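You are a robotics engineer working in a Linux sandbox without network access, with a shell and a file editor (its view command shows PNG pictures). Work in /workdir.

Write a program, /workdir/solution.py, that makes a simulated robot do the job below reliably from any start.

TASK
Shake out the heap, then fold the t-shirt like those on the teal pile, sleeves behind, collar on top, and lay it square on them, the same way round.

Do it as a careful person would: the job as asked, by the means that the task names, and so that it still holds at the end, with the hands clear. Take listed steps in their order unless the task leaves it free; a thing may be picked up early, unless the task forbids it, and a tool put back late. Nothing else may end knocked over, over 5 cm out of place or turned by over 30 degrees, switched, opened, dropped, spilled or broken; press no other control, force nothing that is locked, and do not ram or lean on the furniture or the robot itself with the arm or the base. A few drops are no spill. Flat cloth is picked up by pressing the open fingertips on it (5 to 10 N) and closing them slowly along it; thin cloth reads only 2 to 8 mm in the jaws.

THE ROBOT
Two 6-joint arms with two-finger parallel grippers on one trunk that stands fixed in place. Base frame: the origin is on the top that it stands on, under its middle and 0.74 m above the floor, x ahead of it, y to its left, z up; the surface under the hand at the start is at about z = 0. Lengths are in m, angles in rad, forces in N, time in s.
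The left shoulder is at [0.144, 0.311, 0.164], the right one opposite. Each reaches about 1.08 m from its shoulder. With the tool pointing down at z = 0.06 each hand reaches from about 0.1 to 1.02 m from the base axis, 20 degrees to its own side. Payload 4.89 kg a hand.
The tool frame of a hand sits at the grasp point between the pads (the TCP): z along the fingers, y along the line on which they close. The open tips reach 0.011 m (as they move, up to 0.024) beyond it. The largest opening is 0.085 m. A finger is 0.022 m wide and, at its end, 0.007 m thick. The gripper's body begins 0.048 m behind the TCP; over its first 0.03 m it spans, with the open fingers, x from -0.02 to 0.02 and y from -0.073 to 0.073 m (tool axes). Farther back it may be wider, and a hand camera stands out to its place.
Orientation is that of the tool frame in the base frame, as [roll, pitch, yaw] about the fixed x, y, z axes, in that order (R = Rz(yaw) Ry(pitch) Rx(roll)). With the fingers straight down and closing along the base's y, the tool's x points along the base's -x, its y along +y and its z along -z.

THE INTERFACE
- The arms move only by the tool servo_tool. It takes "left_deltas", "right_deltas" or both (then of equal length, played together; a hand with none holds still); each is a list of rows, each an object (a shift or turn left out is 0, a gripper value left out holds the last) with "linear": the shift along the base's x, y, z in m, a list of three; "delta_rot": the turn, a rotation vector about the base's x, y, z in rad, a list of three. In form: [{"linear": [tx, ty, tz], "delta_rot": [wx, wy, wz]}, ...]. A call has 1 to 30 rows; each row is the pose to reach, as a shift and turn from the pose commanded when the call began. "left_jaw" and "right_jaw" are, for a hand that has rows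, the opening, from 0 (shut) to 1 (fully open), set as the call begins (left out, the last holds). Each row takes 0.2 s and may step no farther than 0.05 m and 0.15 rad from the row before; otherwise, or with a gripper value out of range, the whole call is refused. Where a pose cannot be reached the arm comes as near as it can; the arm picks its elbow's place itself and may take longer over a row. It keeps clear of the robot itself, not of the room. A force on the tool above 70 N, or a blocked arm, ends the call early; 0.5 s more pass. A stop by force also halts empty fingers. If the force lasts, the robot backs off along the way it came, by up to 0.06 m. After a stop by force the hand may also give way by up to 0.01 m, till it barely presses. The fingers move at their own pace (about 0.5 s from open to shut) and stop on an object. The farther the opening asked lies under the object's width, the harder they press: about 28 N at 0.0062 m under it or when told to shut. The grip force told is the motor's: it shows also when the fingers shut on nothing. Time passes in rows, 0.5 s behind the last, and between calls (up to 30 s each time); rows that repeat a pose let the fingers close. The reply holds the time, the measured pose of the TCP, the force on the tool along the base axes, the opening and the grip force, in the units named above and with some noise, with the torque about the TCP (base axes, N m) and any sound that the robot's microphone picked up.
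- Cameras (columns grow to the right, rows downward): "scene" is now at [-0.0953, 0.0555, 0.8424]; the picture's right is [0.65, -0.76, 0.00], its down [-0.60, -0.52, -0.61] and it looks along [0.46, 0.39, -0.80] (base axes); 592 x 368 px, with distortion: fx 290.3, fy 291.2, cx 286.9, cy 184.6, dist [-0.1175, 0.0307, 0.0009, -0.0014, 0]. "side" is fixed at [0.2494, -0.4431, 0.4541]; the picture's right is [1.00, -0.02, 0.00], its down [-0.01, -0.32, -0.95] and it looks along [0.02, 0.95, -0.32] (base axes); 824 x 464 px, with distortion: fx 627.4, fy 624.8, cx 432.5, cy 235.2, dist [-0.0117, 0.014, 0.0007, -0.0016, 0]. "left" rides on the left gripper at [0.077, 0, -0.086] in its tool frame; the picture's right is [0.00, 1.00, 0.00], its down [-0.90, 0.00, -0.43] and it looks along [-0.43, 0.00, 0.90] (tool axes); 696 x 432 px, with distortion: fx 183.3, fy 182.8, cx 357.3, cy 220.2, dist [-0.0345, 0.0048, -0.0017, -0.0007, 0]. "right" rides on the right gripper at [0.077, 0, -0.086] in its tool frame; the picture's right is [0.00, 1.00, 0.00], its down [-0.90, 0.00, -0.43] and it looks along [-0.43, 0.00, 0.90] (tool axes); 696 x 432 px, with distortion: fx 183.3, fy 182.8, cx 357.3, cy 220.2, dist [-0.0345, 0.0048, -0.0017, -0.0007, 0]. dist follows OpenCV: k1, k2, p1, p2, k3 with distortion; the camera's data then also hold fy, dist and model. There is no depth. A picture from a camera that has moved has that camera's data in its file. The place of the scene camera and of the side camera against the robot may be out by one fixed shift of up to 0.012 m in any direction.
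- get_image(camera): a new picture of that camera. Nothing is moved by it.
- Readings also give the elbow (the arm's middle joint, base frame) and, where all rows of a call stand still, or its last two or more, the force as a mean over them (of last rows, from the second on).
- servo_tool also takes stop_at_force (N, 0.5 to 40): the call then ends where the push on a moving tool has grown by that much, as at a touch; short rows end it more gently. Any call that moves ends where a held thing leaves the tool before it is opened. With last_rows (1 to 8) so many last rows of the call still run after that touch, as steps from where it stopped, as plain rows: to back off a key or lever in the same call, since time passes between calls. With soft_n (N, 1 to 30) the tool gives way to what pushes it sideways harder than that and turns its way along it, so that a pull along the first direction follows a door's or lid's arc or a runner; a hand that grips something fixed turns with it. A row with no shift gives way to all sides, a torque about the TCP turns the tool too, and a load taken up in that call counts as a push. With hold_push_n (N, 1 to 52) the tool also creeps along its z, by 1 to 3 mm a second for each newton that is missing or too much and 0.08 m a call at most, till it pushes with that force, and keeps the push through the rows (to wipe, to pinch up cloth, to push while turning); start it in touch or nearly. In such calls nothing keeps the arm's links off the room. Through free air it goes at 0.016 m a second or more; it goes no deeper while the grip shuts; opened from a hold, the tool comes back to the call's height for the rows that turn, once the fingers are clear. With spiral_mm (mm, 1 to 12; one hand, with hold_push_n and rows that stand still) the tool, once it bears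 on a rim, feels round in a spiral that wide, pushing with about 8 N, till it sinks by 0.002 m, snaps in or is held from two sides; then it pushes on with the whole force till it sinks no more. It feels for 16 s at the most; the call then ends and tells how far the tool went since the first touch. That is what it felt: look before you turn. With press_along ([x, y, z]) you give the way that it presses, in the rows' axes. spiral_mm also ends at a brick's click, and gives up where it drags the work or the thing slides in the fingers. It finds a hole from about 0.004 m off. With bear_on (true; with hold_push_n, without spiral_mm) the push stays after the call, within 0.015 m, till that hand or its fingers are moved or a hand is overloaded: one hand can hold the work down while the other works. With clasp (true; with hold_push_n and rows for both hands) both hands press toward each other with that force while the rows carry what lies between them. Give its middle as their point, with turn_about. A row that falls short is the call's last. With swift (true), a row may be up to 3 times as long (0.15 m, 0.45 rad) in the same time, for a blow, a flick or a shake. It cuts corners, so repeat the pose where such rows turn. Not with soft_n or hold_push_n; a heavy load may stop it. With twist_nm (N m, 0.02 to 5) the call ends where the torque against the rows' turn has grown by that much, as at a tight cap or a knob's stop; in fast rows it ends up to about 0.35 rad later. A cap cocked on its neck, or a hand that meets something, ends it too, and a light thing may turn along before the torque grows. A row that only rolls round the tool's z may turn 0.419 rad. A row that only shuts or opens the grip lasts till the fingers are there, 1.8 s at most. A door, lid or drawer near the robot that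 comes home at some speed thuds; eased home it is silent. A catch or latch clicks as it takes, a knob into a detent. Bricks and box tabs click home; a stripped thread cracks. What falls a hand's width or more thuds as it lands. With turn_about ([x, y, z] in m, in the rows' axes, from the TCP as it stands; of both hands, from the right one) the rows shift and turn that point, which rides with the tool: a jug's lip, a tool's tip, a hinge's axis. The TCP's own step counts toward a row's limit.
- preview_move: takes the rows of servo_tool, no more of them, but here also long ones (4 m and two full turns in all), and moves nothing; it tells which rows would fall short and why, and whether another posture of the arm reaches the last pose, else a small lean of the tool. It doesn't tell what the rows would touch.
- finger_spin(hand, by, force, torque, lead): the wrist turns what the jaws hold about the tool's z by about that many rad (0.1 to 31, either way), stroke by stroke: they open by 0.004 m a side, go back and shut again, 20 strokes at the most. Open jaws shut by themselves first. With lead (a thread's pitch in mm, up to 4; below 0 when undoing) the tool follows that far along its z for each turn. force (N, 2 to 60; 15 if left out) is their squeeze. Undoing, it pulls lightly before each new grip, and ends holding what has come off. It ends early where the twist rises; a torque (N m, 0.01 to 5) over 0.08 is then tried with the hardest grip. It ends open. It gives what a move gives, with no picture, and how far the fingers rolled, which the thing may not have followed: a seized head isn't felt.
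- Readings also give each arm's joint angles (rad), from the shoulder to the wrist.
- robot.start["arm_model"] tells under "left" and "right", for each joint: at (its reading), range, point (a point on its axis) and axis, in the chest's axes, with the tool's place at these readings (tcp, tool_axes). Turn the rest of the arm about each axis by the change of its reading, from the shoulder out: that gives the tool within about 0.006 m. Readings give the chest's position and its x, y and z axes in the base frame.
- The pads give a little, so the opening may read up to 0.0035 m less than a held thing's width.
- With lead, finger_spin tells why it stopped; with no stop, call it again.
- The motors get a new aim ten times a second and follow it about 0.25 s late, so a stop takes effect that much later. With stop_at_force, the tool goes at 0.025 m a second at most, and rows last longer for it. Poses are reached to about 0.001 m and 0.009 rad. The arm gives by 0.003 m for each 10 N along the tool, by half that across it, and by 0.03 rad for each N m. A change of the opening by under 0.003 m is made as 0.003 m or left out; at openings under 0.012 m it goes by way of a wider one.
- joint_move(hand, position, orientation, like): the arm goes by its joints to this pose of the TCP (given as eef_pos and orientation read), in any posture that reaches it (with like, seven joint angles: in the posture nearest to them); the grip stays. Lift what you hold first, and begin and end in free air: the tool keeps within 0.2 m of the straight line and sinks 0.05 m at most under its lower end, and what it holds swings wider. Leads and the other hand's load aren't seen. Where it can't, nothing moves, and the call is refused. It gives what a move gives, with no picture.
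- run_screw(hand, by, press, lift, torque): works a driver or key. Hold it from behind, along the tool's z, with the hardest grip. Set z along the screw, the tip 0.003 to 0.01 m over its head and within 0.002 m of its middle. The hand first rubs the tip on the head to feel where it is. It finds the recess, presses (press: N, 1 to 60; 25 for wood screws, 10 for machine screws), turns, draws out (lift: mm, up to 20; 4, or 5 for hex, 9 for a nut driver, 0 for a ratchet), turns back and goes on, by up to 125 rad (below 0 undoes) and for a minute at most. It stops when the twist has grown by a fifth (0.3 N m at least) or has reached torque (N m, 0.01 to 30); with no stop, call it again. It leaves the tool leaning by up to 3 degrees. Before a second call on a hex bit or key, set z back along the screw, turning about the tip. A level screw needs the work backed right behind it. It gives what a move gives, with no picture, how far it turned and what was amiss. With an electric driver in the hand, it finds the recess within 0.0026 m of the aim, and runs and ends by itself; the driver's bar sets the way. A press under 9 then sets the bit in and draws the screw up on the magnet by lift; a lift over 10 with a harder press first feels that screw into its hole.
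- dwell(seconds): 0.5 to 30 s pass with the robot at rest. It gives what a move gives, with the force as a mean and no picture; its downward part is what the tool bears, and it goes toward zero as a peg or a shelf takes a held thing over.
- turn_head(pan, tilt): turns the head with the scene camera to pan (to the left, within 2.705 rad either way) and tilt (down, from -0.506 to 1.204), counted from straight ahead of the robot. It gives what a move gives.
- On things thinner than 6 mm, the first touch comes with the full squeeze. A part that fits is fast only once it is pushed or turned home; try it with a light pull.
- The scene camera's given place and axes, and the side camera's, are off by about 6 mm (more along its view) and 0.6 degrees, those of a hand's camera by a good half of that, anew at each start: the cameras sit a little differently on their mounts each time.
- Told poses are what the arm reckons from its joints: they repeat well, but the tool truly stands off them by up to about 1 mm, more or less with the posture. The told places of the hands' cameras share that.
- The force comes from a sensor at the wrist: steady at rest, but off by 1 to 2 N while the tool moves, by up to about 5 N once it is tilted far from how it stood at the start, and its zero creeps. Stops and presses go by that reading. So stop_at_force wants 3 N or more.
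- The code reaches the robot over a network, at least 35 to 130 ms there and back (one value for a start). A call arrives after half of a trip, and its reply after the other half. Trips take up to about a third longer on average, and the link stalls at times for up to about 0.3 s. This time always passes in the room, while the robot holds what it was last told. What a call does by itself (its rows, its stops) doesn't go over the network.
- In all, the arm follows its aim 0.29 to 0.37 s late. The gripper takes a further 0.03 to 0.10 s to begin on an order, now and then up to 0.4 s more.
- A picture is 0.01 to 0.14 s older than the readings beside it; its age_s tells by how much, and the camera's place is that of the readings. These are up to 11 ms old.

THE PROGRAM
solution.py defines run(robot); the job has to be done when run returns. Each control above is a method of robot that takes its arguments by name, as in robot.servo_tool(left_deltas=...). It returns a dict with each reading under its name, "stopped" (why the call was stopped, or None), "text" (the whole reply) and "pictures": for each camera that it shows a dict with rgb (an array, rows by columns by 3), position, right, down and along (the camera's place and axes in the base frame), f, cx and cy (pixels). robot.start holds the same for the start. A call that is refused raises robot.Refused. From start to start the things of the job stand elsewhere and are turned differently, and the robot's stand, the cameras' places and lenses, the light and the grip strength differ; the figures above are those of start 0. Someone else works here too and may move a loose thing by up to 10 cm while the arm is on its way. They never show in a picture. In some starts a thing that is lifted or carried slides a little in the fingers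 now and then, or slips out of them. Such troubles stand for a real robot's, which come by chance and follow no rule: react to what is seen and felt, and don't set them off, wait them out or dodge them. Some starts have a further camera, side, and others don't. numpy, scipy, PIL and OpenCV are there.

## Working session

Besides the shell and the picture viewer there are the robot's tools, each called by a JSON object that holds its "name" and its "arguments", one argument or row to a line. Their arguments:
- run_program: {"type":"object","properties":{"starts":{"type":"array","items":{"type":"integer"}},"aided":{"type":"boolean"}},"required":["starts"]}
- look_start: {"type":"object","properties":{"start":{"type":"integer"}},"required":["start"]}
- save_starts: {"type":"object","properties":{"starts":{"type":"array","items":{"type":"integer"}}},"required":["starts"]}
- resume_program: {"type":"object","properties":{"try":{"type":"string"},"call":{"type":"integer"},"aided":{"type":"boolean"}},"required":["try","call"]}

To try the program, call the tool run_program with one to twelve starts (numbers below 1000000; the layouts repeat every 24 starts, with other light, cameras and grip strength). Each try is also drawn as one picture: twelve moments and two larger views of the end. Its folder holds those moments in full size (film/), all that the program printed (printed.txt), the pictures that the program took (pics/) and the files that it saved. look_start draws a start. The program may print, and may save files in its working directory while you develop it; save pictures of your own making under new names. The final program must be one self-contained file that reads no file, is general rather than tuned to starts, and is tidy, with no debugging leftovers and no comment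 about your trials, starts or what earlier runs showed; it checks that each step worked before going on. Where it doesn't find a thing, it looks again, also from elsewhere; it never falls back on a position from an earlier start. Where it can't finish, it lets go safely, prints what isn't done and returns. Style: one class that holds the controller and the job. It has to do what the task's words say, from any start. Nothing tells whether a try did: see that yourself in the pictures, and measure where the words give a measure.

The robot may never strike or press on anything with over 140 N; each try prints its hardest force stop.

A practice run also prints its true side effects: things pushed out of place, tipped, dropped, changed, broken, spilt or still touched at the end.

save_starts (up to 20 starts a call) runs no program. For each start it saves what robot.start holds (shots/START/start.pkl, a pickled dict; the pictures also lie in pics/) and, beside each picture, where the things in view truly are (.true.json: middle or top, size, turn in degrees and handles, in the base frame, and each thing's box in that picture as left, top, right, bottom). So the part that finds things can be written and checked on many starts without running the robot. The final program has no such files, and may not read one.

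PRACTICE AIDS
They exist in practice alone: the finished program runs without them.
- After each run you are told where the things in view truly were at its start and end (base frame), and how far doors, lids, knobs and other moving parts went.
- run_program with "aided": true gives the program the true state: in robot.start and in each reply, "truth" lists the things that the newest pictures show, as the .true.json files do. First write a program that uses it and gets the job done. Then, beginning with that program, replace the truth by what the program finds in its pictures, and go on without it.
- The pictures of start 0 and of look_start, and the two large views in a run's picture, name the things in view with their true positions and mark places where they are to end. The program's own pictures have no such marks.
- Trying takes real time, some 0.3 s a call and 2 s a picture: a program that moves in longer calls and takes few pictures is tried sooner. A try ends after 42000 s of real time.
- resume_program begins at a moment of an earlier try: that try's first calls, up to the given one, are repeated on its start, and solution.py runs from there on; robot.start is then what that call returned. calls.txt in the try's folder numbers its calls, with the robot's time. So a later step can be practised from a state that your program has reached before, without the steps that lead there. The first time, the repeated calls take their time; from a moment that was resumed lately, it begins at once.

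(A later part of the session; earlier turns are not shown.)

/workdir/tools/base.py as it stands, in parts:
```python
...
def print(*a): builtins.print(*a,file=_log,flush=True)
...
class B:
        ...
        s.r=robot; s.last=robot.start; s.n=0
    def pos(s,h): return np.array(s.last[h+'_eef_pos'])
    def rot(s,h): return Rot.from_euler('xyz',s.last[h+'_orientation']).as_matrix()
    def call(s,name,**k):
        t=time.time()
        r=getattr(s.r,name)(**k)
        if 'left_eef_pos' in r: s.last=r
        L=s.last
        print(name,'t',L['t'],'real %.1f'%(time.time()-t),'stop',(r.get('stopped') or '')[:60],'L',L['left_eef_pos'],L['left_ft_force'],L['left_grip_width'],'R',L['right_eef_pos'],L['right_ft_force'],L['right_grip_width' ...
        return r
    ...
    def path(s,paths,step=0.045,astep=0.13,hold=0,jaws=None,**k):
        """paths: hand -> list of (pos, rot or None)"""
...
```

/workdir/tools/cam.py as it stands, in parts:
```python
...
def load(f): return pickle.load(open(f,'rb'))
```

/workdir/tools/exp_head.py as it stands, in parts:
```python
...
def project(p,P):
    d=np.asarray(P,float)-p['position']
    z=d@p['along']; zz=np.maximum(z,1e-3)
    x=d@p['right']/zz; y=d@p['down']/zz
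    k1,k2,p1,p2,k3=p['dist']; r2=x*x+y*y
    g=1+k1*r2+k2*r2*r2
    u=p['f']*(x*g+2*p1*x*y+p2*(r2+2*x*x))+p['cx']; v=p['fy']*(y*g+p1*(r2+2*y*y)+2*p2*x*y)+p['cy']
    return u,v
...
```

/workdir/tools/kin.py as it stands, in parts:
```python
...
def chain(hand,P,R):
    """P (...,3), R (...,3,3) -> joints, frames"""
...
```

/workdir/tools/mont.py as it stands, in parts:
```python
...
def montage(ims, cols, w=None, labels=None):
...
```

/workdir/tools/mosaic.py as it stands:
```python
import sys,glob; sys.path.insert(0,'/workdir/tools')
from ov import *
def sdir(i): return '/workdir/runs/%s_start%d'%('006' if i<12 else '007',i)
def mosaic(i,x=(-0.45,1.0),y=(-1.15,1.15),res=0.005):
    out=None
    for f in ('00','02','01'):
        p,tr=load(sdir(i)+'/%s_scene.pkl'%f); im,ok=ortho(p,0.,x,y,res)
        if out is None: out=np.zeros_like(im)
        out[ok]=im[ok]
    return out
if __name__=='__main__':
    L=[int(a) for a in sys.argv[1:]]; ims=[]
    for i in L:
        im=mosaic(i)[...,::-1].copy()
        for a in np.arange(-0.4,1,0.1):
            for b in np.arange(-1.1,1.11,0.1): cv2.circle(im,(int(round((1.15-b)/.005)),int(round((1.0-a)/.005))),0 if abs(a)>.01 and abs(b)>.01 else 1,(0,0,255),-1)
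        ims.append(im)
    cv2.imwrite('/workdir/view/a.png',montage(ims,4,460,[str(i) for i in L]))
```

{"name": "run_program", "arguments": {
  "starts": [0,1,2,6,8,10,11,12,14,17,18,20]
}}

```text
start 0: the program ran to its end; ended at 19 s after 222 calls; force stops 0; side effects: none; picture: runs/020_start0/film.png
truly, at the start (base frame, m): snowflake t-shirt middle [0.263, 0.258, 0.032], its own corners (two of the hem, then the upper outer ends) [[0.184, 0.251, 0.001], [0.256, 0.262, 0.001], [0.316, 0.162, 0.001], [0.205, 0.333, 0.001]], the middle of its top edge [0.347, 0.239, 0.005], 21% lying open; mailer leaflet middle [0.569, 0.83, 0.113], turned -90.0 degrees
truly, at the end (base frame, m): snowflake t-shirt middle [0.263, 0.258, 0.032], its own corners (two of the hem, then the upper outer ends) [[0.184, 0.251, 0.001], [0.256, 0.262, 0.001], [0.316, 0.162, 0.001], [0.205, 0.333, 0.001]], the middle of its top edge [0.347, 0.239, 0.005], 21% lying open

start 1: the program ran to its end; ended at 36 s after 222 calls; force stops 0; side effects: none; picture: runs/020_start1/film.png
truly, at the start (base frame, m): snowflake t-shirt middle [0.269, 0.269, 0.032], its own corners (two of the hem, then the upper outer ends) [[0.191, 0.254, 0.001], [0.262, 0.271, 0.001], [0.33, 0.177, 0.001], [0.205, 0.338, 0.001]], the middle of its top edge [0.355, 0.256, 0.005], 21% lying open; mailer leaflet middle [0.569, 0.83, 0.113], turned -90.0 degrees
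truly, at the end (base frame, m): snowflake t-shirt middle [0.269, 0.269, 0.032], its own corners (two of the hem, then the upper outer ends) [[0.191, 0.254, 0.001], [0.262, 0.271, 0.001], [0.33, 0.177, 0.001], [0.205, 0.338, 0.001]], the middle of its top edge [0.355, 0.256, 0.005], 21% lying open

start 2: the program ran to its end; ended at 30 s after 222 calls; force stops 0; side effects: none; picture: runs/020_start2/film.png
truly, at the start (base frame, m): snowflake t-shirt middle [0.294, 0.233, 0.032], its own corners (two of the hem, then the upper outer ends) [[0.22, 0.261, 0.001], [0.29, 0.239, 0.001], [0.3, 0.123, 0.001], [0.275, 0.326, 0.001]], the middle of its top edge [0.362, 0.179, 0.005], 21% lying open; mailer leaflet middle [0.619, 0.88, 0.113], turned -90.0 degrees
truly, at the end (base frame, m): snowflake t-shirt middle [0.294, 0.233, 0.032], its own corners (two of the hem, then the upper outer ends) [[0.22, 0.261, 0.001], [0.29, 0.239, 0.001], [0.3, 0.123, 0.001], [0.275, 0.326, 0.001]], the middle of its top edge [0.362, 0.179, 0.005], 21% lying open

start 6: the program ran to its end; ended at 14 s after 222 calls; force stops 0; side effects: none; picture: runs/020_start6/film.png
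truly, at the start (base frame, m): snowflake t-shirt middle [0.256, 0.256, 0.032], its own corners (two of the hem, then the upper outer ends) [[0.184, 0.222, 0.001], [0.249, 0.256, 0.001], [0.339, 0.182, 0.001], [0.177, 0.307, 0.001]], the middle of its top edge [0.343, 0.266, 0.005], 20% lying open; mailer leaflet middle [0.569, 0.83, 0.113], turned -90.0 degrees
truly, at the end (base frame, m): snowflake t-shirt middle [0.256, 0.256, 0.032], its own corners (two of the hem, then the upper outer ends) [[0.184, 0.222, 0.001], [0.249, 0.256, 0.001], [0.339, 0.182, 0.001], [0.177, 0.307, 0.001]], the middle of its top edge [0.343, 0.266, 0.005], 20% lying open

start 8: the program ran to its end; ended at 20 s after 222 calls; force stops 0; side effects: none; picture: runs/020_start8/film.png
truly, at the start (base frame, m): snowflake t-shirt middle [0.211, 0.247, 0.032], its own corners (two of the hem, then the upper outer ends) [[0.139, 0.214, 0.001], [0.204, 0.248, 0.001], [0.293, 0.173, 0.001], [0.132, 0.298, 0.001]], the middle of its top edge [0.298, 0.256, 0.005], 21% lying open
truly, at the end (base frame, m): snowflake t-shirt middle [0.211, 0.247, 0.032], its own corners (two of the hem, then the upper outer ends) [[0.139, 0.214, 0.001], [0.204, 0.248, 0.001], [0.293, 0.173, 0.001], [0.132, 0.298, 0.001]], the middle of its top edge [0.298, 0.256, 0.005], 21% lying open

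start 10: the program ran to its end; ended at 17 s after 222 calls; force stops 0; side effects: none; picture: runs/020_start10/film.png
truly, at the start (base frame, m): snowflake t-shirt middle [0.307, 0.222, 0.032], its own corners (two of the hem, then the upper outer ends) [[0.229, 0.207, 0.001], [0.3, 0.224, 0.001], [0.369, 0.13, 0.001], [0.242, 0.291, 0.001]], the middle of its top edge [0.393, 0.21, 0.005], 21% lying open; mailer leaflet middle [0.619, 0.88, 0.113], turned -90.0 degrees
truly, at the end (base frame, m): snowflake t-shirt middle [0.307, 0.222, 0.032], its own corners (two of the hem, then the upper outer ends) [[0.229, 0.207, 0.001], [0.3, 0.224, 0.001], [0.369, 0.13, 0.001], [0.242, 0.291, 0.001]], the middle of its top edge [0.393, 0.21, 0.005], 21% lying open

start 11: the program ran to its end; ended at 27 s after 222 calls; force stops 0; side effects: none; picture: runs/020_start11/film.png
truly, at the start (base frame, m): snowflake t-shirt middle [0.319, 0.317, 0.032], its own corners (two of the hem, then the upper outer ends) [[0.242, 0.296, 0.001], [0.312, 0.319, 0.001], [0.387, 0.23, 0.001], [0.25, 0.381, 0.001]], the middle of its top edge [0.406, 0.311, 0.005], 20% lying open
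truly, at the end (base frame, m): snowflake t-shirt middle [0.319, 0.317, 0.032], its own corners (two of the hem, then the upper outer ends) [[0.242, 0.296, 0.001], [0.312, 0.319, 0.001], [0.387, 0.23, 0.001], [0.25, 0.381, 0.001]], the middle of its top edge [0.406, 0.311, 0.005], 20% lying open

start 12: the program ran to its end; ended at 25 s after 222 calls; force stops 0; side effects: none; picture: runs/020_start12/film.png
truly, at the start (base frame, m): snowflake t-shirt middle [0.321, 0.225, 0.032], its own corners (two of the hem, then the upper outer ends) [[0.242, 0.224, 0.001], [0.315, 0.229, 0.001], [0.366, 0.124, 0.001], [0.27, 0.305, 0.001]], the middle of its top edge [0.404, 0.198, 0.005], 21% lying open
truly, at the end (base frame, m): snowflake t-shirt middle [0.321, 0.225, 0.032], its own corners (two of the hem, then the upper outer ends) [[0.242, 0.224, 0.001], [0.315, 0.229, 0.001], [0.366, 0.124, 0.001], [0.27, 0.305, 0.001]], the middle of its top edge [0.404, 0.198, 0.005], 21% lying open

start 14: the program ran to its end; ended at 16 s after 222 calls; force stops 0; side effects: none; picture: runs/020_start14/film.png
truly, at the start (base frame, m): snowflake t-shirt middle [0.285, 0.287, 0.032], its own corners (two of the hem, then the upper outer ends) [[0.206, 0.28, 0.001], [0.278, 0.291, 0.001], [0.337, 0.191, 0.001], [0.227, 0.362, 0.001]], the middle of its top edge [0.369, 0.267, 0.005], 20% lying open; mailer leaflet middle [0.569, 0.83, 0.113], turned -90.0 degrees
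truly, at the end (base frame, m): snowflake t-shirt middle [0.285, 0.287, 0.032], its own corners (two of the hem, then the upper outer ends) [[0.206, 0.28, 0.001], [0.278, 0.291, 0.001], [0.337, 0.191, 0.001], [0.227, 0.362, 0.001]], the middle of its top edge [0.369, 0.267, 0.005], 20% lying open

start 17: the program ran to its end; ended at 29 s after 222 calls; force stops 0; side effects: none; picture: runs/020_start17/film.png
truly, at the start (base frame, m): snowflake t-shirt middle [0.28, 0.212, 0.032], its own corners (two of the hem, then the upper outer ends) [[0.203, 0.23, 0.001], [0.275, 0.217, 0.001], [0.3, 0.104, 0.001], [0.249, 0.301, 0.001]], the middle of its top edge [0.355, 0.166, 0.005], 21% lying open
truly, at the end (base frame, m): snowflake t-shirt middle [0.28, 0.212, 0.032], its own corners (two of the hem, then the upper outer ends) [[0.203, 0.23, 0.001], [0.275, 0.217, 0.001], [0.3, 0.104, 0.001], [0.249, 0.301, 0.001]], the middle of its top edge [0.355, 0.166, 0.005], 21% lying open

start 18: the program ran to its end; ended at 37 s after 222 calls; force stops 0; side effects: none; picture: runs/020_start18/film.png
truly, at the start (base frame, m): snowflake t-shirt middle [0.253, 0.173, 0.032], its own corners (two of the hem, then the upper outer ends) [[0.175, 0.164, 0.001], [0.246, 0.177, 0.001], [0.308, 0.078, 0.001], [0.194, 0.247, 0.001]], the middle of its top edge [0.339, 0.155, 0.005], 21% lying open; mailer leaflet middle [0.569, 0.83, 0.113], turned -90.0 degrees
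truly, at the end (base frame, m): snowflake t-shirt middle [0.253, 0.173, 0.032], its own corners (two of the hem, then the upper outer ends) [[0.175, 0.164, 0.001], [0.246, 0.177, 0.001], [0.308, 0.078, 0.001], [0.194, 0.247, 0.001]], the middle of its top edge [0.339, 0.155, 0.005], 21% lying open

start 20: the program ran to its end; ended at 20 s after 222 calls; force stops 0; side effects: none; picture: runs/020_start20/film.png
truly, at the start (base frame, m): snowflake t-shirt middle [0.339, 0.298, 0.032], its own corners (two of the hem, then the upper outer ends) [[0.26, 0.29, 0.001], [0.333, 0.301, 0.001], [0.393, 0.201, 0.001], [0.281, 0.372, 0.001]], the middle of its top edge [0.424, 0.278, 0.005], 21% lying open; mailer leaflet middle [0.618, 0.88, 0.113], turned -90.0 degrees
truly, at the end (base frame, m): snowflake t-shirt middle [0.339, 0.298, 0.032], its own corners (two of the hem, then the upper outer ends) [[0.26, 0.29, 0.001], [0.333, 0.301, 0.001], [0.393, 0.201, 0.001], [0.281, 0.372, 0.001]], the middle of its top edge [0.424, 0.278, 0.005], 21% lying open
```

```bash
cd /workdir; cat > tools/calib.py <<'E'
import sys,glob,re,pickle; sys.path.insert(0,'/workdir/tools')
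from kin import *
from collections import Counter
np.set_printoptions(precision=3,suppress=True,linewidth=200)
D=[]
for f in glob.glob('runs/020_*/pv.pkl'):
    for W,R,t in pickle.load(open(f,'rb')):
        m=re.search(r'\(row (\d+): ([^;]*);',t)
        if not m: D.append((W,R,26,'ok')); continue
        k=int(m.group(1))-1
        if k>0: D.append((W,R,k,m.group(2)))
if __name__=='__main__':
    print(Counter(d[3] for d in D))
    for why in set(d[3] for d in D):
        if why=='ok': continue
        Q=np.array([chain('left',W[k],R)[0] for W,R,k,w in D if w==why]); print(why,len(Q)); print(np.percentile(Q,[0,10,50,90,100],axis=0))
E
python3 tools/calib.py
```

```text
Counter({'ok': 1063, "the arm would meet the robot's body": 977, 'the arm would meet the other arm': 401, "the arm can't take that pose from this posture": 50, 'joint 1 at its end (1 is at the shoulder)': 5})
the arm would meet the robot's body 977
[[-2.711 -1.472  1.017  0.195  0.679 -2.973]
 [-1.405 -1.003  2.052  1.342  1.069 -1.606]
 [-0.175 -0.479  2.611  1.943  1.563  0.339]
 [ 1.366  0.312  2.793  2.899  2.023  1.965]
 [ 1.739  0.714  2.836  4.084  2.412  2.912]]
joint 1 at its end (1 is at the shoulder) 5
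[[-3.034 -0.992  1.87   0.312  0.993 -2.88 ]
 [-3.032 -0.961  1.884  0.389  1.106 -2.726]
 [-3.017 -0.914  1.971  0.881  1.624 -2.44 ]
 [-3.015 -0.727  2.183  1.019  1.934 -1.306]
 [-3.013 -0.637  2.309  1.041  2.052 -0.758]]
the arm can't take that pose from this posture 50
[[-2.912 -1.595  1.473  0.043  0.804 -2.848]
 [-2.339 -1.35   1.572  0.287  1.191 -2.02 ]
 [-1.51  -1.06   1.837  0.78   1.577 -0.54 ]
 [-0.358 -0.917  2.291  1.507  2.064  0.946]
 [-0.162 -0.866  2.692  1.823  2.344  2.304]]
the arm would meet the other arm 401
[[ 0.862 -0.068  0.424  0.853  0.779 -1.121]
 [ 0.959  0.306  0.955  1.248  1.123 -0.708]
 [ 1.068  0.597  1.39   1.88   1.558  0.83 ]
 [ 1.147  0.789  1.726  2.665  2.011  2.346]
 [ 1.294  1.041  2.035  3.509  2.413  2.963]]
```

```bash
cd /workdir; cat > tools/calib2.py <<'E'
from calib import *
from scipy.optimize import differential_evolution
def seg(p,a,b):
    a=np.array(a,float);b=np.array(b,float); d=b-a; t=np.clip(((p-a)*d).sum(-1)/(d*d).sum(-1),0,1); return np.linalg.norm(p-a-t[...,None]*d,axis=-1)
OK=[];BAD=[];why=[]
for W,R,k,w in D:
    for j in range(max(0,k-9),k,2): OK.append((W[k-1-(j-max(0,k-9))],R))
    if k<26: BAD.append((W[k],R)); why.append(w)
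why=np.array(why)
def feat(S):
    P=np.array([s[0] for s in S]); R=np.array([s[1] for s in S]); q,pts,rad=chain('left',P,R)
    _,o,_=chain('right',np.array([0.35,-0.7,0.42]),np.array([[-1.,0,0],[0,1,0],[0,0,-1]]))
    F={}
    def pair(A,B,b=None):
        b=pts if b is None else b[None]
        return (np.linalg.norm(pts[:,A,None]-b[:,None,B],axis=-1)-rad[A][:,None]-rad[B][None]).min((1,2))
    ar=np.arange
    F['base']=(seg(pts[:,13:],[.06,.42,0],[.06,.42,.17])-rad[13:]-0.065).min(1)
    F['hand-sh']=pair(ar(17,27),ar(0,2)); F['hand-up']=pair(ar(17,27),ar(2,6)); F['wr-sh']=pair(ar(13,17),ar(0,2)); F['wr-up']=pair(ar(13,17),ar(2,6))
    F['hand-fore']=pair(ar(19,27),ar(9,13)); F['fore-sh']=pair(ar(11,13),ar(0,2))
    F['pole']=(seg(pts,[0,0,0],[-0.09,0,0.83])-rad-0.04).min(1)
    F['obase']=(seg(pts,[.06,-.42,0],[.06,-.42,.17])-rad-0.065).min(1); F['other']=pair(ar(27),ar(27),o)
    F['q3']=2.862-q[:,2]; W=P-0.242*R[:,:,2]; F['r']=np.hypot(W[:,0]-0.06,W[:,1]-0.42)
    return F,q,pts,rad
if __name__=='__main__':
    Fo,qo,po,rad=feat(OK); Fb,qb,pb,_=feat(BAD)
    for k in Fo: print(k,'ok',np.percentile(Fo[k],[0,0.2,1,5]))
    K=[k for k in Fo if k not in('q3','r')]; lo={k:np.percentile(Fo[k],0.2) for k in K}
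    G=np.array([Fb[k]-lo[k] for k in K]); g=G.argmin(0)
    for w in set(why):
        for i,k in enumerate(K):
            m=(why==w)&(g==i)
            if m.sum(): print(w[:30],k,m.sum(),np.percentile(Fb[k][m],[5,50,90,98,100]))
    m=why=="the arm can't take that pose from this posture"; print(np.sort(Fb['r'][m]))
E
python3 tools/calib2.py
```

```text
base ok [0.003 0.026 0.04  0.06 ]
hand-sh ok [-0.013  0.001  0.014  0.043]
hand-up ok [0.036 0.052 0.069 0.098]
wr-sh ok [0.024 0.033 0.04  0.064]
wr-up ok [0.028 0.034 0.037 0.059]
hand-fore ok [0.001 0.029 0.055 0.088]
fore-sh ok [0.08  0.084 0.087 0.103]
pole ok [-0.071 -0.048 -0.031 -0.001]
obase ok [0.04  0.084 0.113 0.155]
other ok [-0.018 -0.003  0.011  0.037]
q3 ok [0.07  0.085 0.096 0.159]
r ok [0.13  0.135 0.155 0.204]
the arm would meet the robot's base 78 [0.001 0.025 0.045 0.052 0.057]
the arm would meet the robot's hand-sh 213 [-0.018  0.006  0.028  0.033  0.041]
the arm would meet the robot's hand-up 73 [0.029 0.051 0.072 0.083 0.085]
the arm would meet the robot's wr-sh 62 [0.012 0.023 0.028 0.03  0.034]
the arm would meet the robot's wr-up 133 [0.022 0.029 0.032 0.033 0.034]
the arm would meet the robot's hand-fore 2 [0.013 0.05  0.084 0.091 0.093]
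the arm would meet the robot's fore-sh 78 [0.08  0.086 0.103 0.109 0.115]
the arm would meet the robot's pole 332 [-0.063 -0.037 -0.009  0.008  0.029]
the arm would meet the robot's obase 6 [0.081 0.091 0.109 0.12  0.123]
the arm would meet the other a obase 8 [0.069 0.087 0.122 0.123 0.123]
the arm would meet the other a other 393 [-0.017  0.011  0.033  0.044  0.05 ]
the arm can't take that pose f base 2 [0.047 0.062 0.075 0.078 0.078]
the arm can't take that pose f hand-up 9 [0.051 0.079 0.119 0.137 0.141]
the arm can't take that pose f hand-fore 28 [0.011 0.082 0.123 0.129 0.131]
the arm can't take that pose f pole 11 [-0.05  -0.031  0.027  0.075  0.087]
joint 1 at its end (1 is at th hand-up 3 [0.066 0.092 0.141 0.15  0.153]
joint 1 at its end (1 is at th hand-fore 2 [0.057 0.092 0.122 0.129 0.13 ]
[0.11  0.114 0.117 0.118 0.119 0.12  0.12  0.121 0.121 0.121 0.121 0.121 0.122 0.122 0.122 0.123 0.124 0.124 0.125 0.125 0.125 0.125 0.126 0.126 0.126 0.126 0.126 0.127 0.127 0.127 0.127 0.128 0.128
 0.128 0.128 0.128 0.129 0.129 0.129 0.129 0.129 0.13  0.13  0.13  0.13  0.131 0.131 0.131 0.132 0.133]
```

```bash
cd /workdir; cat > tools/calib3.py <<'E'
from calib2 import *
Fo,qo,po,rad=feat(OK); Fb,qb,pb,_=feat(BAD)
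m=(why=="the arm would meet the robot's body")&(Fb['pole']<0.04)&(Fb['base']>0.07)&(Fb['hand-sh']>0.05)&(Fb['wr-up']>0.04)&(Fb['wr-sh']>0.04)&(Fb['hand-up']>0.09)
mo=Fo['pole']<0.06
print(m.sum(),mo.sum())
B=pb[m]; O=po[mo]
def cl(p,x): return np.minimum(seg(p,[x[0],0,0],[x[1],0,0.83])-rad-x[2],seg(p,[x[3],0,0],[x[4],0,x[5]])-rad-x[6]).min(1)
def f(x): return (np.maximum(cl(B,x),0)**1).mean()+3*(np.maximum(-cl(O,x),0)).mean()
r=differential_evolution(f,[(-.1,.1),(-.2,.1),(0,.08),(-.1,.1),(-.1,.1),(0.02,.3),(0,.1)],maxiter=40,popsize=10,seed=0)
print(r.x,r.fun); print(np.percentile(cl(B,r.x),[0,10,50,90,98,100]),np.percentile(cl(O,r.x),[0,1,5,10]))
x=r.x; d=seg(B,[x[0],0,0],[x[1],0,0.83])-rad; print(Counter(d.argmin(1)))
E
python3 tools/calib3.py
```

```text
326 2454
[ 0.008 -0.172  0.023  0.026 -0.003  0.065  0.048] 0.0021812934209260535
[-0.058 -0.025 -0.01   0.002  0.009  0.02 ] [-0.032 -0.015 -0.     0.005]
Counter({np.int64(15): 76, np.int64(23): 34, np.int64(21): 32, np.int64(6): 31, np.int64(26): 29, np.int64(17): 24, np.int64(16): 22, np.int64(22): 21, np.int64(8): 17, np.int64(25): 15, np.int64(24): 8, np.int64(18): 5, np.int64(7): 5, np.int64(20): 3, np.int64(11): 2, np.int64(19): 2})
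```

```bash
cd /workdir
mkdir -p src; cat > src/a_model.py <<'E'
"""Shakes out a t-shirt, folds it like those on the pile and lays it square on them."""
import cv2
import numpy as np
from scipy import ndimage
from scipy.spatial.transform import Rotation

HANDS = ("left", "right")
OTHER = {"left": "right", "right": "left"}
SIDE = {"left": 1.0, "right": -1.0}
SHOULDER = np.array([0.06, 0.42, 0.164])    # where the left arm's first two axes meet
TIP = 0.024                                 # from the TCP to the shut fingertips
CELL = 0.002                                # grid of the plan views
LENGTH, WIDTH, SPAN = 0.44, 0.315, 0.52     # the shirt lying flat
CUFF_SPAN = 0.464                           # between two pinches on its cuffs
INSET = 0.017                               # from both edges of a corner to its pinch


class ShirtFolder:
    """A hand's pose is [x, y, z, yaw, lean_x, lean_y]: the place of its fingertips, its turn
    about the vertical, and the direction and angle in which the wrist leans over."""

    def __init__(self, robot):
        self.robot = robot
        self.state = robot.start
        self.table = None
        self.pile = None

    # ---------------------------------------------------------------- geometry

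    @staticmethod
    def unit(angle):
        return np.stack([np.cos(angle), np.sin(angle)], -1)

    @staticmethod
    def angle(vector):
        return np.arctan2(vector[..., 1], vector[..., 0])

    @staticmethod
    def wrap(angle):
        return (angle + np.pi) % (2 * np.pi) - np.pi

    def axes(self, heading):
        """Rows: the direction of a heading and the direction to its left."""
        return np.stack([self.unit(heading), self.unit(heading + np.pi / 2)], -2)

    @staticmethod
    def to_segment(points, a, b):
        a, d = np.asarray(a, float), np.subtract(b, a)
        t = np.clip(((points - a) * d).sum(-1) / (d * d).sum(-1), 0, 1)
        return np.linalg.norm(points - a - t[..., None] * d, axis=-1)

    def to_box(self, points, box):
        """Distance in plan from a box (centre, heading, size); negative inside."""
        d = np.abs((points[..., :2] - box["centre"]) @ self.axes(box["heading"]).T) - box["size"] / 2
        return np.linalg.norm(np.maximum(d, 0), axis=-1) + np.minimum(d.max(-1), 0)

    # ---------------------------------------------------------------- model of the robot

    @staticmethod
    def frame(poses):
        """TCP and tool axes (as columns) of poses."""
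        flat = poses.reshape(-1, 6)
        c, s, o = np.cos(flat[:, 3]), np.sin(flat[:, 3]), np.zeros(len(flat))
        upright = np.stack([-c, -s, o, -s, c, o, o, o, o - 1], -1).reshape(-1, 3, 3)
        lean = Rotation.from_rotvec(np.stack([-flat[:, 5], flat[:, 4], o], -1)).as_matrix()
        rot = (lean @ upright).reshape(poses.shape[:-1] + (3, 3))
        return poses[..., :3] - TIP * rot[..., 2], rot

    def pose(self, hand):
        rot = Rotation.from_euler("xyz", self.state[hand + "_orientation"]).as_matrix()
        up = -rot[:, 2]
        lean = up[:2] / np.sinc(np.arccos(min(up[2], 1.0)) / np.pi)
        upright = Rotation.from_rotvec([lean[1], -lean[0], 0]).as_matrix() @ rot
        joints = self.state[hand + "_joint angles"]
        near = SIDE[hand] * (joints[-1] - joints[0])
        yaw = near + self.wrap(self.angle(-upright[:2, 0]) - near)
        return np.r_[self.state[hand + "_eef_pos"] + TIP * rot[:, 2], yaw, lean]

    RADII = np.array([0.062] * 2 + [0.05] * 4 + [0.062] * 3 + [0.042] * 4 + [0.045] * 8
                     + [0.032, 0.032, 0.028, 0.028, 0.025, 0.02, 0.02])

    def arm(self, hand, poses):
        """Joint angles, the wrist's distance from the base axis, and spheres that fill the arm:
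        0-1 shoulder, 2-5 upper arm, 6-8 elbow, 9-12 forearm, 13-16 wrist, 17-27 hand."""
        mirror = np.array([1, SIDE[hand], 1])
        tcp, rot = self.frame(poses)
        tcp, x, y, z = tcp * mirror, rot[..., 0] * mirror, rot[..., 1] * mirror * SIDE[hand], rot[..., 2] * mirror
        wrist = tcp - 0.242 * z
        radius = np.linalg.norm((wrist - SHOULDER)[..., :2], axis=-1)
        azimuth = self.angle(wrist - SHOULDER) + np.arcsin(np.minimum(0.134 / radius, 1))
        u = np.stack([np.cos(azimuth), np.sin(azimuth), 0 * azimuth], -1)
        v = np.stack([-u[..., 1], u[..., 0], u[..., 2]], -1)
        a = np.cross(z, v)
        a /= np.maximum(np.linalg.norm(a, axis=-1, keepdims=True), 1e-6)
        joint = wrist - 0.1 * a
        out, rise = ((joint - SHOULDER) * u).sum(-1), joint[..., 2] - SHOULDER[2]
        stretch = np.hypot(out, rise)
        q3 = np.arccos(np.clip((stretch ** 2 - 0.425 ** 2 - 0.392 ** 2) / (2 * 0.425 * 0.392), -1, 1))
        q2 = np.arctan2(out, rise) - np.arctan2(0.392 * np.sin(q3), 0.425 + 0.392 * np.cos(q3))
        q5 = np.arccos(np.clip((z * v).sum(-1), -1, 1))
        near = SIDE[hand] * poses[..., 3] - azimuth
        q6 = near + self.wrap(np.arctan2(-(a * y).sum(-1), -(a * x).sum(-1)) - near)
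        upper = 0.425 * (np.sin(q2)[..., None] * u + np.cos(q2)[..., None] * [0, 0, 1])
        elbow, knuckle = SHOULDER + upper, joint + 0.134 * v
        spheres = [SHOULDER - k * v for k in (0.08, 0.145)]
        spheres += [SHOULDER + k * upper - 0.138 * v for k in (0.2, 0.4, 0.6, 0.8)]
        spheres += [elbow - k * v for k in (0.145, 0.08, 0.02)]
        spheres += [elbow + k * (knuckle - elbow) - 0.007 * v for k in (0.2, 0.4, 0.6, 0.8)]
        spheres += [knuckle - k * v for k in (-0.01, 0.06)] + [joint + k * a for k in (-0.015, 0.045)]
        spheres += [tcp - k * z for k in (0.255, 0.2, 0.15, 0.105)]
        spheres += [tcp - 0.07 * z + k * y for k in (-0.035, 0.035)]
        spheres += [tcp - 0.097 * z + 0.078 * x + k * y for k in (-0.012, 0.012)] + [tcp - 0.1 * z - 0.05 * x]
        spheres += [tcp - 0.025 * z + k * y for k in (-0.04, 0.04)]
        joints = {"q1": -azimuth, "q2": q2, "q3": q3, "q5": q5, "q6": q6, "radius": radius, "stretch": stretch}
        return joints, np.stack(spheres, -2) * mirror

    def gap(self, first, a, second, b):
        """Least gap between the spheres a of one set and the spheres b of another."""
        p, q = first[..., a, :], second[..., b, :]
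        square = (p * p).sum(-1)[..., :, None] + (q * q).sum(-1)[..., None, :] - 2 * p @ np.swapaxes(q, -1, -2)
        return (np.sqrt(np.maximum(square, 0)) - self.RADII[a, None] - self.RADII[b]).min((-1, -2))

    def slack(self, hand, poses):
        """How far poses keep from the arm's limits, the robot's body and the room; and the spheres."""
        q, s = self.arm(hand, poses)
        r, part = self.RADII, np.s_
        base = np.array([[0.06, 0.42 * SIDE[hand], 0], [0.06, 0.42 * SIDE[hand], 0.17]])
        limits = [0.2 * (2.9 - abs(q["q1"])), 0.2 * (q["q2"] + 1.55), 0.2 * (2.76 - q["q3"]),
                  0.1 * (1.3 - abs(q["q5"] - np.pi / 2)), 0.2 * (3.0 - abs(q["q6"])),
                  q["radius"] - 0.16, 0.812 - q["stretch"],
                  (self.to_segment(s[..., 13:, :], *base) - r[13:]).min(-1) - 0.105,
                  self.gap(s, part[17:], s, part[:2]) - 0.025, self.gap(s, part[17:], s, part[2:6]) - 0.07,
                  self.gap(s, part[13:17], s, part[:6]) - 0.034,
                  (self.to_segment(s, [0.008, 0, 0], [-0.17, 0, 0.83]) - r).min(-1) - 0.035,
                  (self.to_segment(s[..., 13:, :], [-0.03, 0, 0.06], [0.03, 0, 0.06]) - r[13:]).min(-1) - 0.045,
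                  (s[..., 9:26, 2] - r[9:26]).min(-1) + 0.003]
        if self.table:
            for normal, offset, wall in self.table:
                beyond = s[..., :2] @ normal + r - offset
                room = -0.015 - beyond if wall else np.maximum(0.18 - beyond, s[..., 2] - r - 0.33)
                limits.append(room[..., 6:].min(-1))
        if self.pile:
            over = s[..., 13:26, 2] - self.pile["top"]
            beside = np.maximum(self.to_box(s[..., 13:26, :], self.pile), 0)
            limits.append((np.hypot(beside, np.maximum(over, 0)) - r[13:26]).min(-1) - 0.005)
        return np.min(limits, 0), s

    def apart(self, first, second):
        """The same for the two arms against each other."""
        return np.minimum(self.gap(first, np.s_[:26], second, np.s_[:26]) - 0.03,
                          self.gap(first, np.s_[17:], second, np.s_[17:]) - 0.015)

    @staticmethod
    def strain(slack):
        """Cost of a slack: small in the last 2.5 cm, steep beyond the limit."""
        return 0.5 * np.clip(1 - slack / 0.025, 0, 1) ** 2 + np.where(slack < 0, 3 - 400 * slack, 0)
E
cat > src/b_see.py <<'E'

    # ---------------------------------------------------------------- pictures

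    @staticmethod
    def project(picture, points):
        """Pixel of each point, and whether it lies in the picture."""
        d = points - picture["position"]
        depth = d @ picture["along"]
        x, y = (d @ picture[k] / np.maximum(depth, 1e-3) for k in ("right", "down"))
        k1, k2, p1, p2, k3 = picture.get("dist", np.zeros(5))
        r2 = x * x + y * y
        radial = 1 + r2 * (k1 + r2 * (k2 + r2 * k3))
        u = picture["f"] * (x * radial + 2 * p1 * x * y + p2 * (r2 + 2 * x * x)) + picture["cx"]
        v = picture.get("fy", picture["f"]) * (y * radial + p1 * (r2 + 2 * y * y) + 2 * p2 * x * y) + picture["cy"]
        rows, columns = picture["rgb"].shape[:2]
        inside = (depth > 0.01) & (r2 < 6) & (u > 1) & (u < columns - 2) & (v > 1) & (v < rows - 2)
        return np.where(inside, u, -1).astype("f4"), np.where(inside, v, -1).astype("f4"), inside

    def hidden(self, eye, points, spheres, radii):
        """Whether a sphere stands between the eye (..., 3) and each of the points (n, 3)."""
        rays = points - eye[..., None, :]
        rays /= np.linalg.norm(rays, axis=-1, keepdims=True)
        centres = spheres - eye[..., None, :]
        tangent = np.sqrt(np.maximum((centres ** 2).sum(-1) - radii ** 2, 1e-6))
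        return (rays @ np.swapaxes(centres, -1, -2) > tangent[..., None, :]).any(-1)

    def screens(self, hand, poses, own_camera):
        """Spheres and radii of an arm as far as it can block a view."""
        spheres, radii = self.arm(hand, poses)[1], self.RADII + 0.012
        radii[2:6] += 0.008
        tcp, rot = self.frame(poses)
        fingers = [tcp + z * rot[..., 2] + y * rot[..., 1] for z in (-0.02, -0.005, 0.008) for y in (-0.048, 0.048)]
        base = [tcp * 0 + [0.06, 0.42 * SIDE[hand], z] for z in (0.02, 0.1, 0.17)]
        keep = np.r_[:23] if own_camera else np.r_[:28]
        if own_camera:
            radii[19:23] = 0.04, 0.04, 0.028, 0.028
        return (np.concatenate([spheres[..., keep, :], np.stack(fingers + base, -2)], -2),
                np.r_[radii[keep], [0.016] * 6, [0.08] * 3])

    def picture(self, camera):
        picture = dict(self.robot.get_image(camera=camera)["pictures"][camera])
        for key in ("position", "right", "down", "along"):
            picture[key] = np.asarray(picture[key], float)
        parts = [self.screens(hand, self.pose(hand), hand == camera) for hand in HANDS]
        pole = np.linspace([0.03, 0, 0.03], [-0.09, 0, 0.45], 9)
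        picture["screens"] = (np.concatenate([parts[0][0], parts[1][0], pole]),
                              np.r_[parts[0][1], parts[1][1], [0.05] * 9])
        return picture

    def plan_view(self, picture, centre, reach, z=0.004, cell=CELL):
        """The picture redrawn on a level grid: its points, their colours, and which are in sight."""
        steps = np.arange(-reach, reach, cell)
        grid = np.stack(np.meshgrid(centre[0] + steps, centre[1] + steps, indexing="ij"), -1)
        points = np.concatenate([grid, np.full(grid.shape[:2] + (1,), z)], -1)
        u, v, inside = self.project(picture, points)
        colours = cv2.remap(picture["rgb"].astype("f4"), u, v, cv2.INTER_LINEAR)
        coarse = points[::3, ::3]
        blocked = self.hidden(picture["position"], coarse.reshape(-1, 3), *picture["screens"])
        blocked = np.kron(blocked.reshape(coarse.shape[:2]), np.ones((3, 3), bool))[:len(steps), :len(steps)]
        return grid, colours, inside & ~blocked

    @staticmethod
    def balanced(colours, seen):
        """Colours divided by that of the bare table, which is the commonest pale one."""
        sample = colours[seen]
        pale = sample[(np.ptp(sample, axis=1) < 0.3 * sample.max(1)) & (sample[:, 0] > 0.6 * sample[:, 0].mean())]
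        return colours / np.maximum(np.median(pale, 0), 1) if len(pale) else colours / 128

    def teal(self, colours, seen):
        red, green, blue = np.moveaxis(cv2.GaussianBlur(self.balanced(colours, seen), (0, 0), 0.7), -1, 0)
        return seen & (green - red > 0.16 * (green + red) + 0.02) & (blue < 1.17 * green)

    def find_table(self, pictures):
        """The table's four sides as (outward normal, offset, whether a wall stands on it)."""
        places, slopes, tints, spots = [], [], [], []
        for picture in pictures:
            grid, colours, seen = self.plan_view(picture, (0.3, 0), 1.2, 0, 0.005)
            logs = cv2.GaussianBlur(np.log(colours + 8), (0, 0), 1.0)
            seen = ndimage.binary_erosion(seen & ~self.teal(colours, seen), iterations=5)
            slope = np.stack(np.gradient(logs, axis=(0, 1)), -1)
            size = np.linalg.norm(slope, axis=(-1, -2), keepdims=True)
            places.append(grid[seen])
            slopes.append((slope / (size + 0.01))[seen])
            tints.append((logs[..., 0] - logs[..., 2])[seen] - np.median((logs[..., 0] - logs[..., 2])[
                seen & (np.linalg.norm(grid - (0.2, 0), axis=-1) < 0.3)]))
        places, slopes, tints = (np.concatenate(x) for x in (places, slopes, tints))

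        def edges(heading, keep):
            """Strength of straight edges square to a heading, by offset in 5 mm steps."""
            bins = np.round(places[keep] @ self.unit(heading) / 0.005).astype(int) + 400
            across = slopes[keep] @ self.unit(heading)
            sums = np.array([np.bincount(bins, across[:, k], 800) for k in range(3)])
            mean = sums / (np.bincount(bins, minlength=800) + 0.0005 * len(bins))
            return np.linalg.norm(mean - ndimage.median_filter(mean, (1, 15)), axis=0)

        def squareness(heading):
            return sum((edges(heading + k * np.pi / 2, np.s_[::3]) ** 2).sum() for k in (0, 1))

        heading = max(np.radians(np.arange(0, 90, 1.5)), key=squareness)
        heading = max(heading + np.radians(np.arange(-1, 1.1, 0.25)), key=squareness)
        normals = [self.unit(heading + k * np.pi / 2) for k in range(4)]
        offsets = np.full(4, 0.45)
        for _ in range(2):
            for k in range(4):
                keep = (places @ normals[k - 1] < offsets[k - 1]) & (places @ normals[k - 3] < offsets[k - 3])
                strength = edges(heading + k * np.pi / 2, keep)[410:]
                peaks = np.flatnonzero((strength > 0.2) & (strength == ndimage.maximum_filter(strength, 5)))
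                offsets[k] = 0.05 + 0.005 * peaks[0] if len(peaks) else 1.2
        sides = []
        for k in range(4):
            beyond = places @ normals[k] - offsets[k]
            keep = ((beyond > 0.03) & (beyond < 0.25) & (places @ normals[k - 1] < offsets[k - 1])
                    & (places @ normals[k - 3] < offsets[k - 3]))
            wooden = np.mean(tints[keep] > 0.2) if keep.sum() > 200 else 0
            sides.append((normals[k], offsets[k], wooden < 0.35))
        return sides

    def on_table(self, points):
        """How far points lie inside the table's edges."""
        return np.min([offset - points[..., :2] @ normal for normal, offset, _ in self.table], 0)
E
cat > tools/off.py <<'E'
import sys,glob,pickle,time; sys.path.insert(0,'/workdir/tools')
import numpy as np, cv2
from mosaic import sdir, load, mosaic, montage
np.set_printoptions(precision=3,suppress=True,linewidth=200)
NS={}; exec(compile(''.join(open(f).read() for f in sorted(glob.glob('/workdir/src/[a-y]_*.py'))),'sol','exec'),NS); SF=NS['ShirtFolder']
from scipy.spatial.transform import Rotation
def setpose(s,h,pose):
    pose=np.array(pose,float); P,R=s.frame(pose); q,_=s.arm(h,pose)
    s.state[h+'_eef_pos']=P.tolist(); s.state[h+'_orientation']=Rotation.from_matrix(R).as_euler('xyz').tolist()
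    s.state[h+'_joint angles']=[float(q['q1']),0,0,0,0,0,float(q['q6'])]
class Fake:
    def __init__(s): s.start={}; s.next=None
    def get_image(s,camera): return {'pictures':{camera:s.next}}
def parked():
    s=SF(Fake()); setpose(s,'left',[.42,.45,.396,0,0,0]); setpose(s,'right',[.42,-.45,.396,0,0,0]); return s
def pic(s,f,cam): s.robot.next=load(f)[0]; return s.picture(cam)
def survey(s,i): return [pic(s,sdir(i)+'/%s.pkl'%f,f[3:]) for f in ('00_scene','01_scene','02_scene','03_left','04_right')]
E
cat > /tmp/t.py <<'E'
from off import *
ims=[];T={}
for i in range(24):
    s=parked(); P=survey(s,i); t=time.time(); s.table=s.find_table(P[:3]); T[i]=s.table
    print(i,'%.1fs'%(time.time()-t),['%4.0f %.3f %s'%(np.degrees(s.angle(n)),o,'W' if w else '-') for n,o,w in s.table],'%.3f %.3f'%(s.table[0][1]+s.table[2][1],s.table[1][1]+s.table[3][1]))
pickle.dump(T,open('/workdir/tools/tables.pkl','wb'))
E
PYTHONPATH=tools python3 /tmp/t.py
```

```text
Traceback (most recent call last):
  File "/tmp/t.py", line 1, in <module>
    from off import *
  File "/workdir/tools/off.py", line 2, in <module>
    import numpy as np, cv2
ModuleNotFoundError: No module named 'cv2'
```

```bash
cd /workdir; echo $PYTHONPATH; cat > tools/py <<'E'
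#!/bin/bash
PYTHONPATH=/workdir/tools:$PYTHONPATH exec python3 "$@"
E
chmod +x tools/py; tools/py /tmp/t.py
```

```text
0 0.8s ['   0 0.680 W', '  90 0.490 -', '-180 0.135 -', ' -90 1.020 W'] 0.815 1.510
1 0.9s ['   0 0.690 W', '  90 0.495 -', '-180 0.135 -', ' -90 1.035 W'] 0.825 1.530
2 0.6s ['  90 0.540 -', ' 180 0.085 -', ' -90 0.975 W', '  -0 0.730 W'] 1.515 0.815
3 0.7s ['   1 0.590 -', '  91 1.005 W', '-179 0.225 W', ' -89 0.545 -'] 0.815 1.550
4 0.6s ['   0 0.720 W', '  90 0.840 -', '-180 0.100 -', ' -89 0.675 W'] 0.820 1.515
5 0.7s ['  44 0.425 -', ' 134 0.620 W', '-136 0.385 W', ' -46 0.880 -'] 0.810 1.500
6 0.6s ['   1 0.680 W', '  91 0.490 -', '-179 0.145 -', ' -89 1.200 W'] 0.825 1.690
7 0.6s ['   0 0.620 W', '  90 0.545 -', ' 180 0.190 -', ' -90 0.985 W'] 0.810 1.530
8 0.9s ['   0 0.670 W', '  90 0.485 -', '-180 0.140 -', ' -90 1.015 W'] 0.810 1.500
9 0.7s ['   0 0.580 -', '  90 0.965 W', '-180 0.230 W', ' -90 0.520 -'] 0.810 1.485
10 1.1s ['   0 0.740 W', '  90 0.550 -', '-180 0.080 -', ' -90 0.995 W'] 0.820 1.545
11 0.9s ['   0 0.730 W', '  90 0.540 -', '-180 0.085 -', ' -90 0.965 W'] 0.815 1.505
12 0.6s ['   0 0.735 W', '  90 0.555 -', '-180 0.090 -', ' -90 1.015 W'] 0.825 1.570
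13 0.8s ['   0 0.580 -', '  90 0.065 W', ' 180 0.225 W', ' -90 0.540 -'] 0.805 0.605
14 0.6s ['  -0 0.675 W', '  90 0.485 -', ' 180 0.140 -', ' -91 1.200 W'] 0.815 1.685
15 1.2s ['  45 0.450 -', ' 135 0.650 W', '-135 0.370 W', ' -45 0.885 -'] 0.820 1.535
16 0.6s ['   0 0.585 -', '  90 0.960 W', '-180 0.220 W', ' -90 0.540 -'] 0.805 1.500
17 0.6s ['  89 0.535 -', ' 179 0.080 -', ' -91 0.985 W', '  -1 0.740 W'] 1.520 0.820
18 0.8s ['   0 0.680 W', '  90 0.485 -', '-180 0.130 -', ' -90 1.035 W'] 0.810 1.520
19 0.6s ['   0 0.665 W', '  90 0.495 -', ' 180 0.150 -', ' -90 1.020 W'] 0.815 1.515
20 0.7s ['   1 0.725 W', '  91 0.550 -', '-179 0.085 -', ' -89 0.965 W'] 0.810 1.515
21 0.6s ['  -0 0.115 W', '  90 0.085 W', ' 180 0.235 W', ' -90 0.055 W'] 0.350 0.140
22 0.9s ['   0 0.610 -', '  90 1.200 W', '-180 0.225 W', ' -90 0.500 -'] 0.835 1.700
23 0.9s ['   1 0.595 -', '  91 0.980 W', '-179 0.225 W', ' -89 0.545 -'] 0.820 1.525
```

```bash
cd /workdir; cat > /tmp/t.py <<'E'
from off import *
ims=[]
for i in (13,21,6,22):
    s=parked(); P=survey(s,i)
    for p in P[:3]:
        g,c,seen=s.plan_view(p,(0.3,0),1.2,0,0.005); t=s.teal(c,seen); im=c.copy(); im[~seen]*=0.3; im[t]=(255,0,0)
        ims.append(im[::-1,::-1,::-1].astype('u1')[100:400])
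cv2.imwrite('/workdir/view/a.png',montage(ims,3,600,['']*len(ims)))
E
tools/py /tmp/t.py
```

```text
(no output)
```

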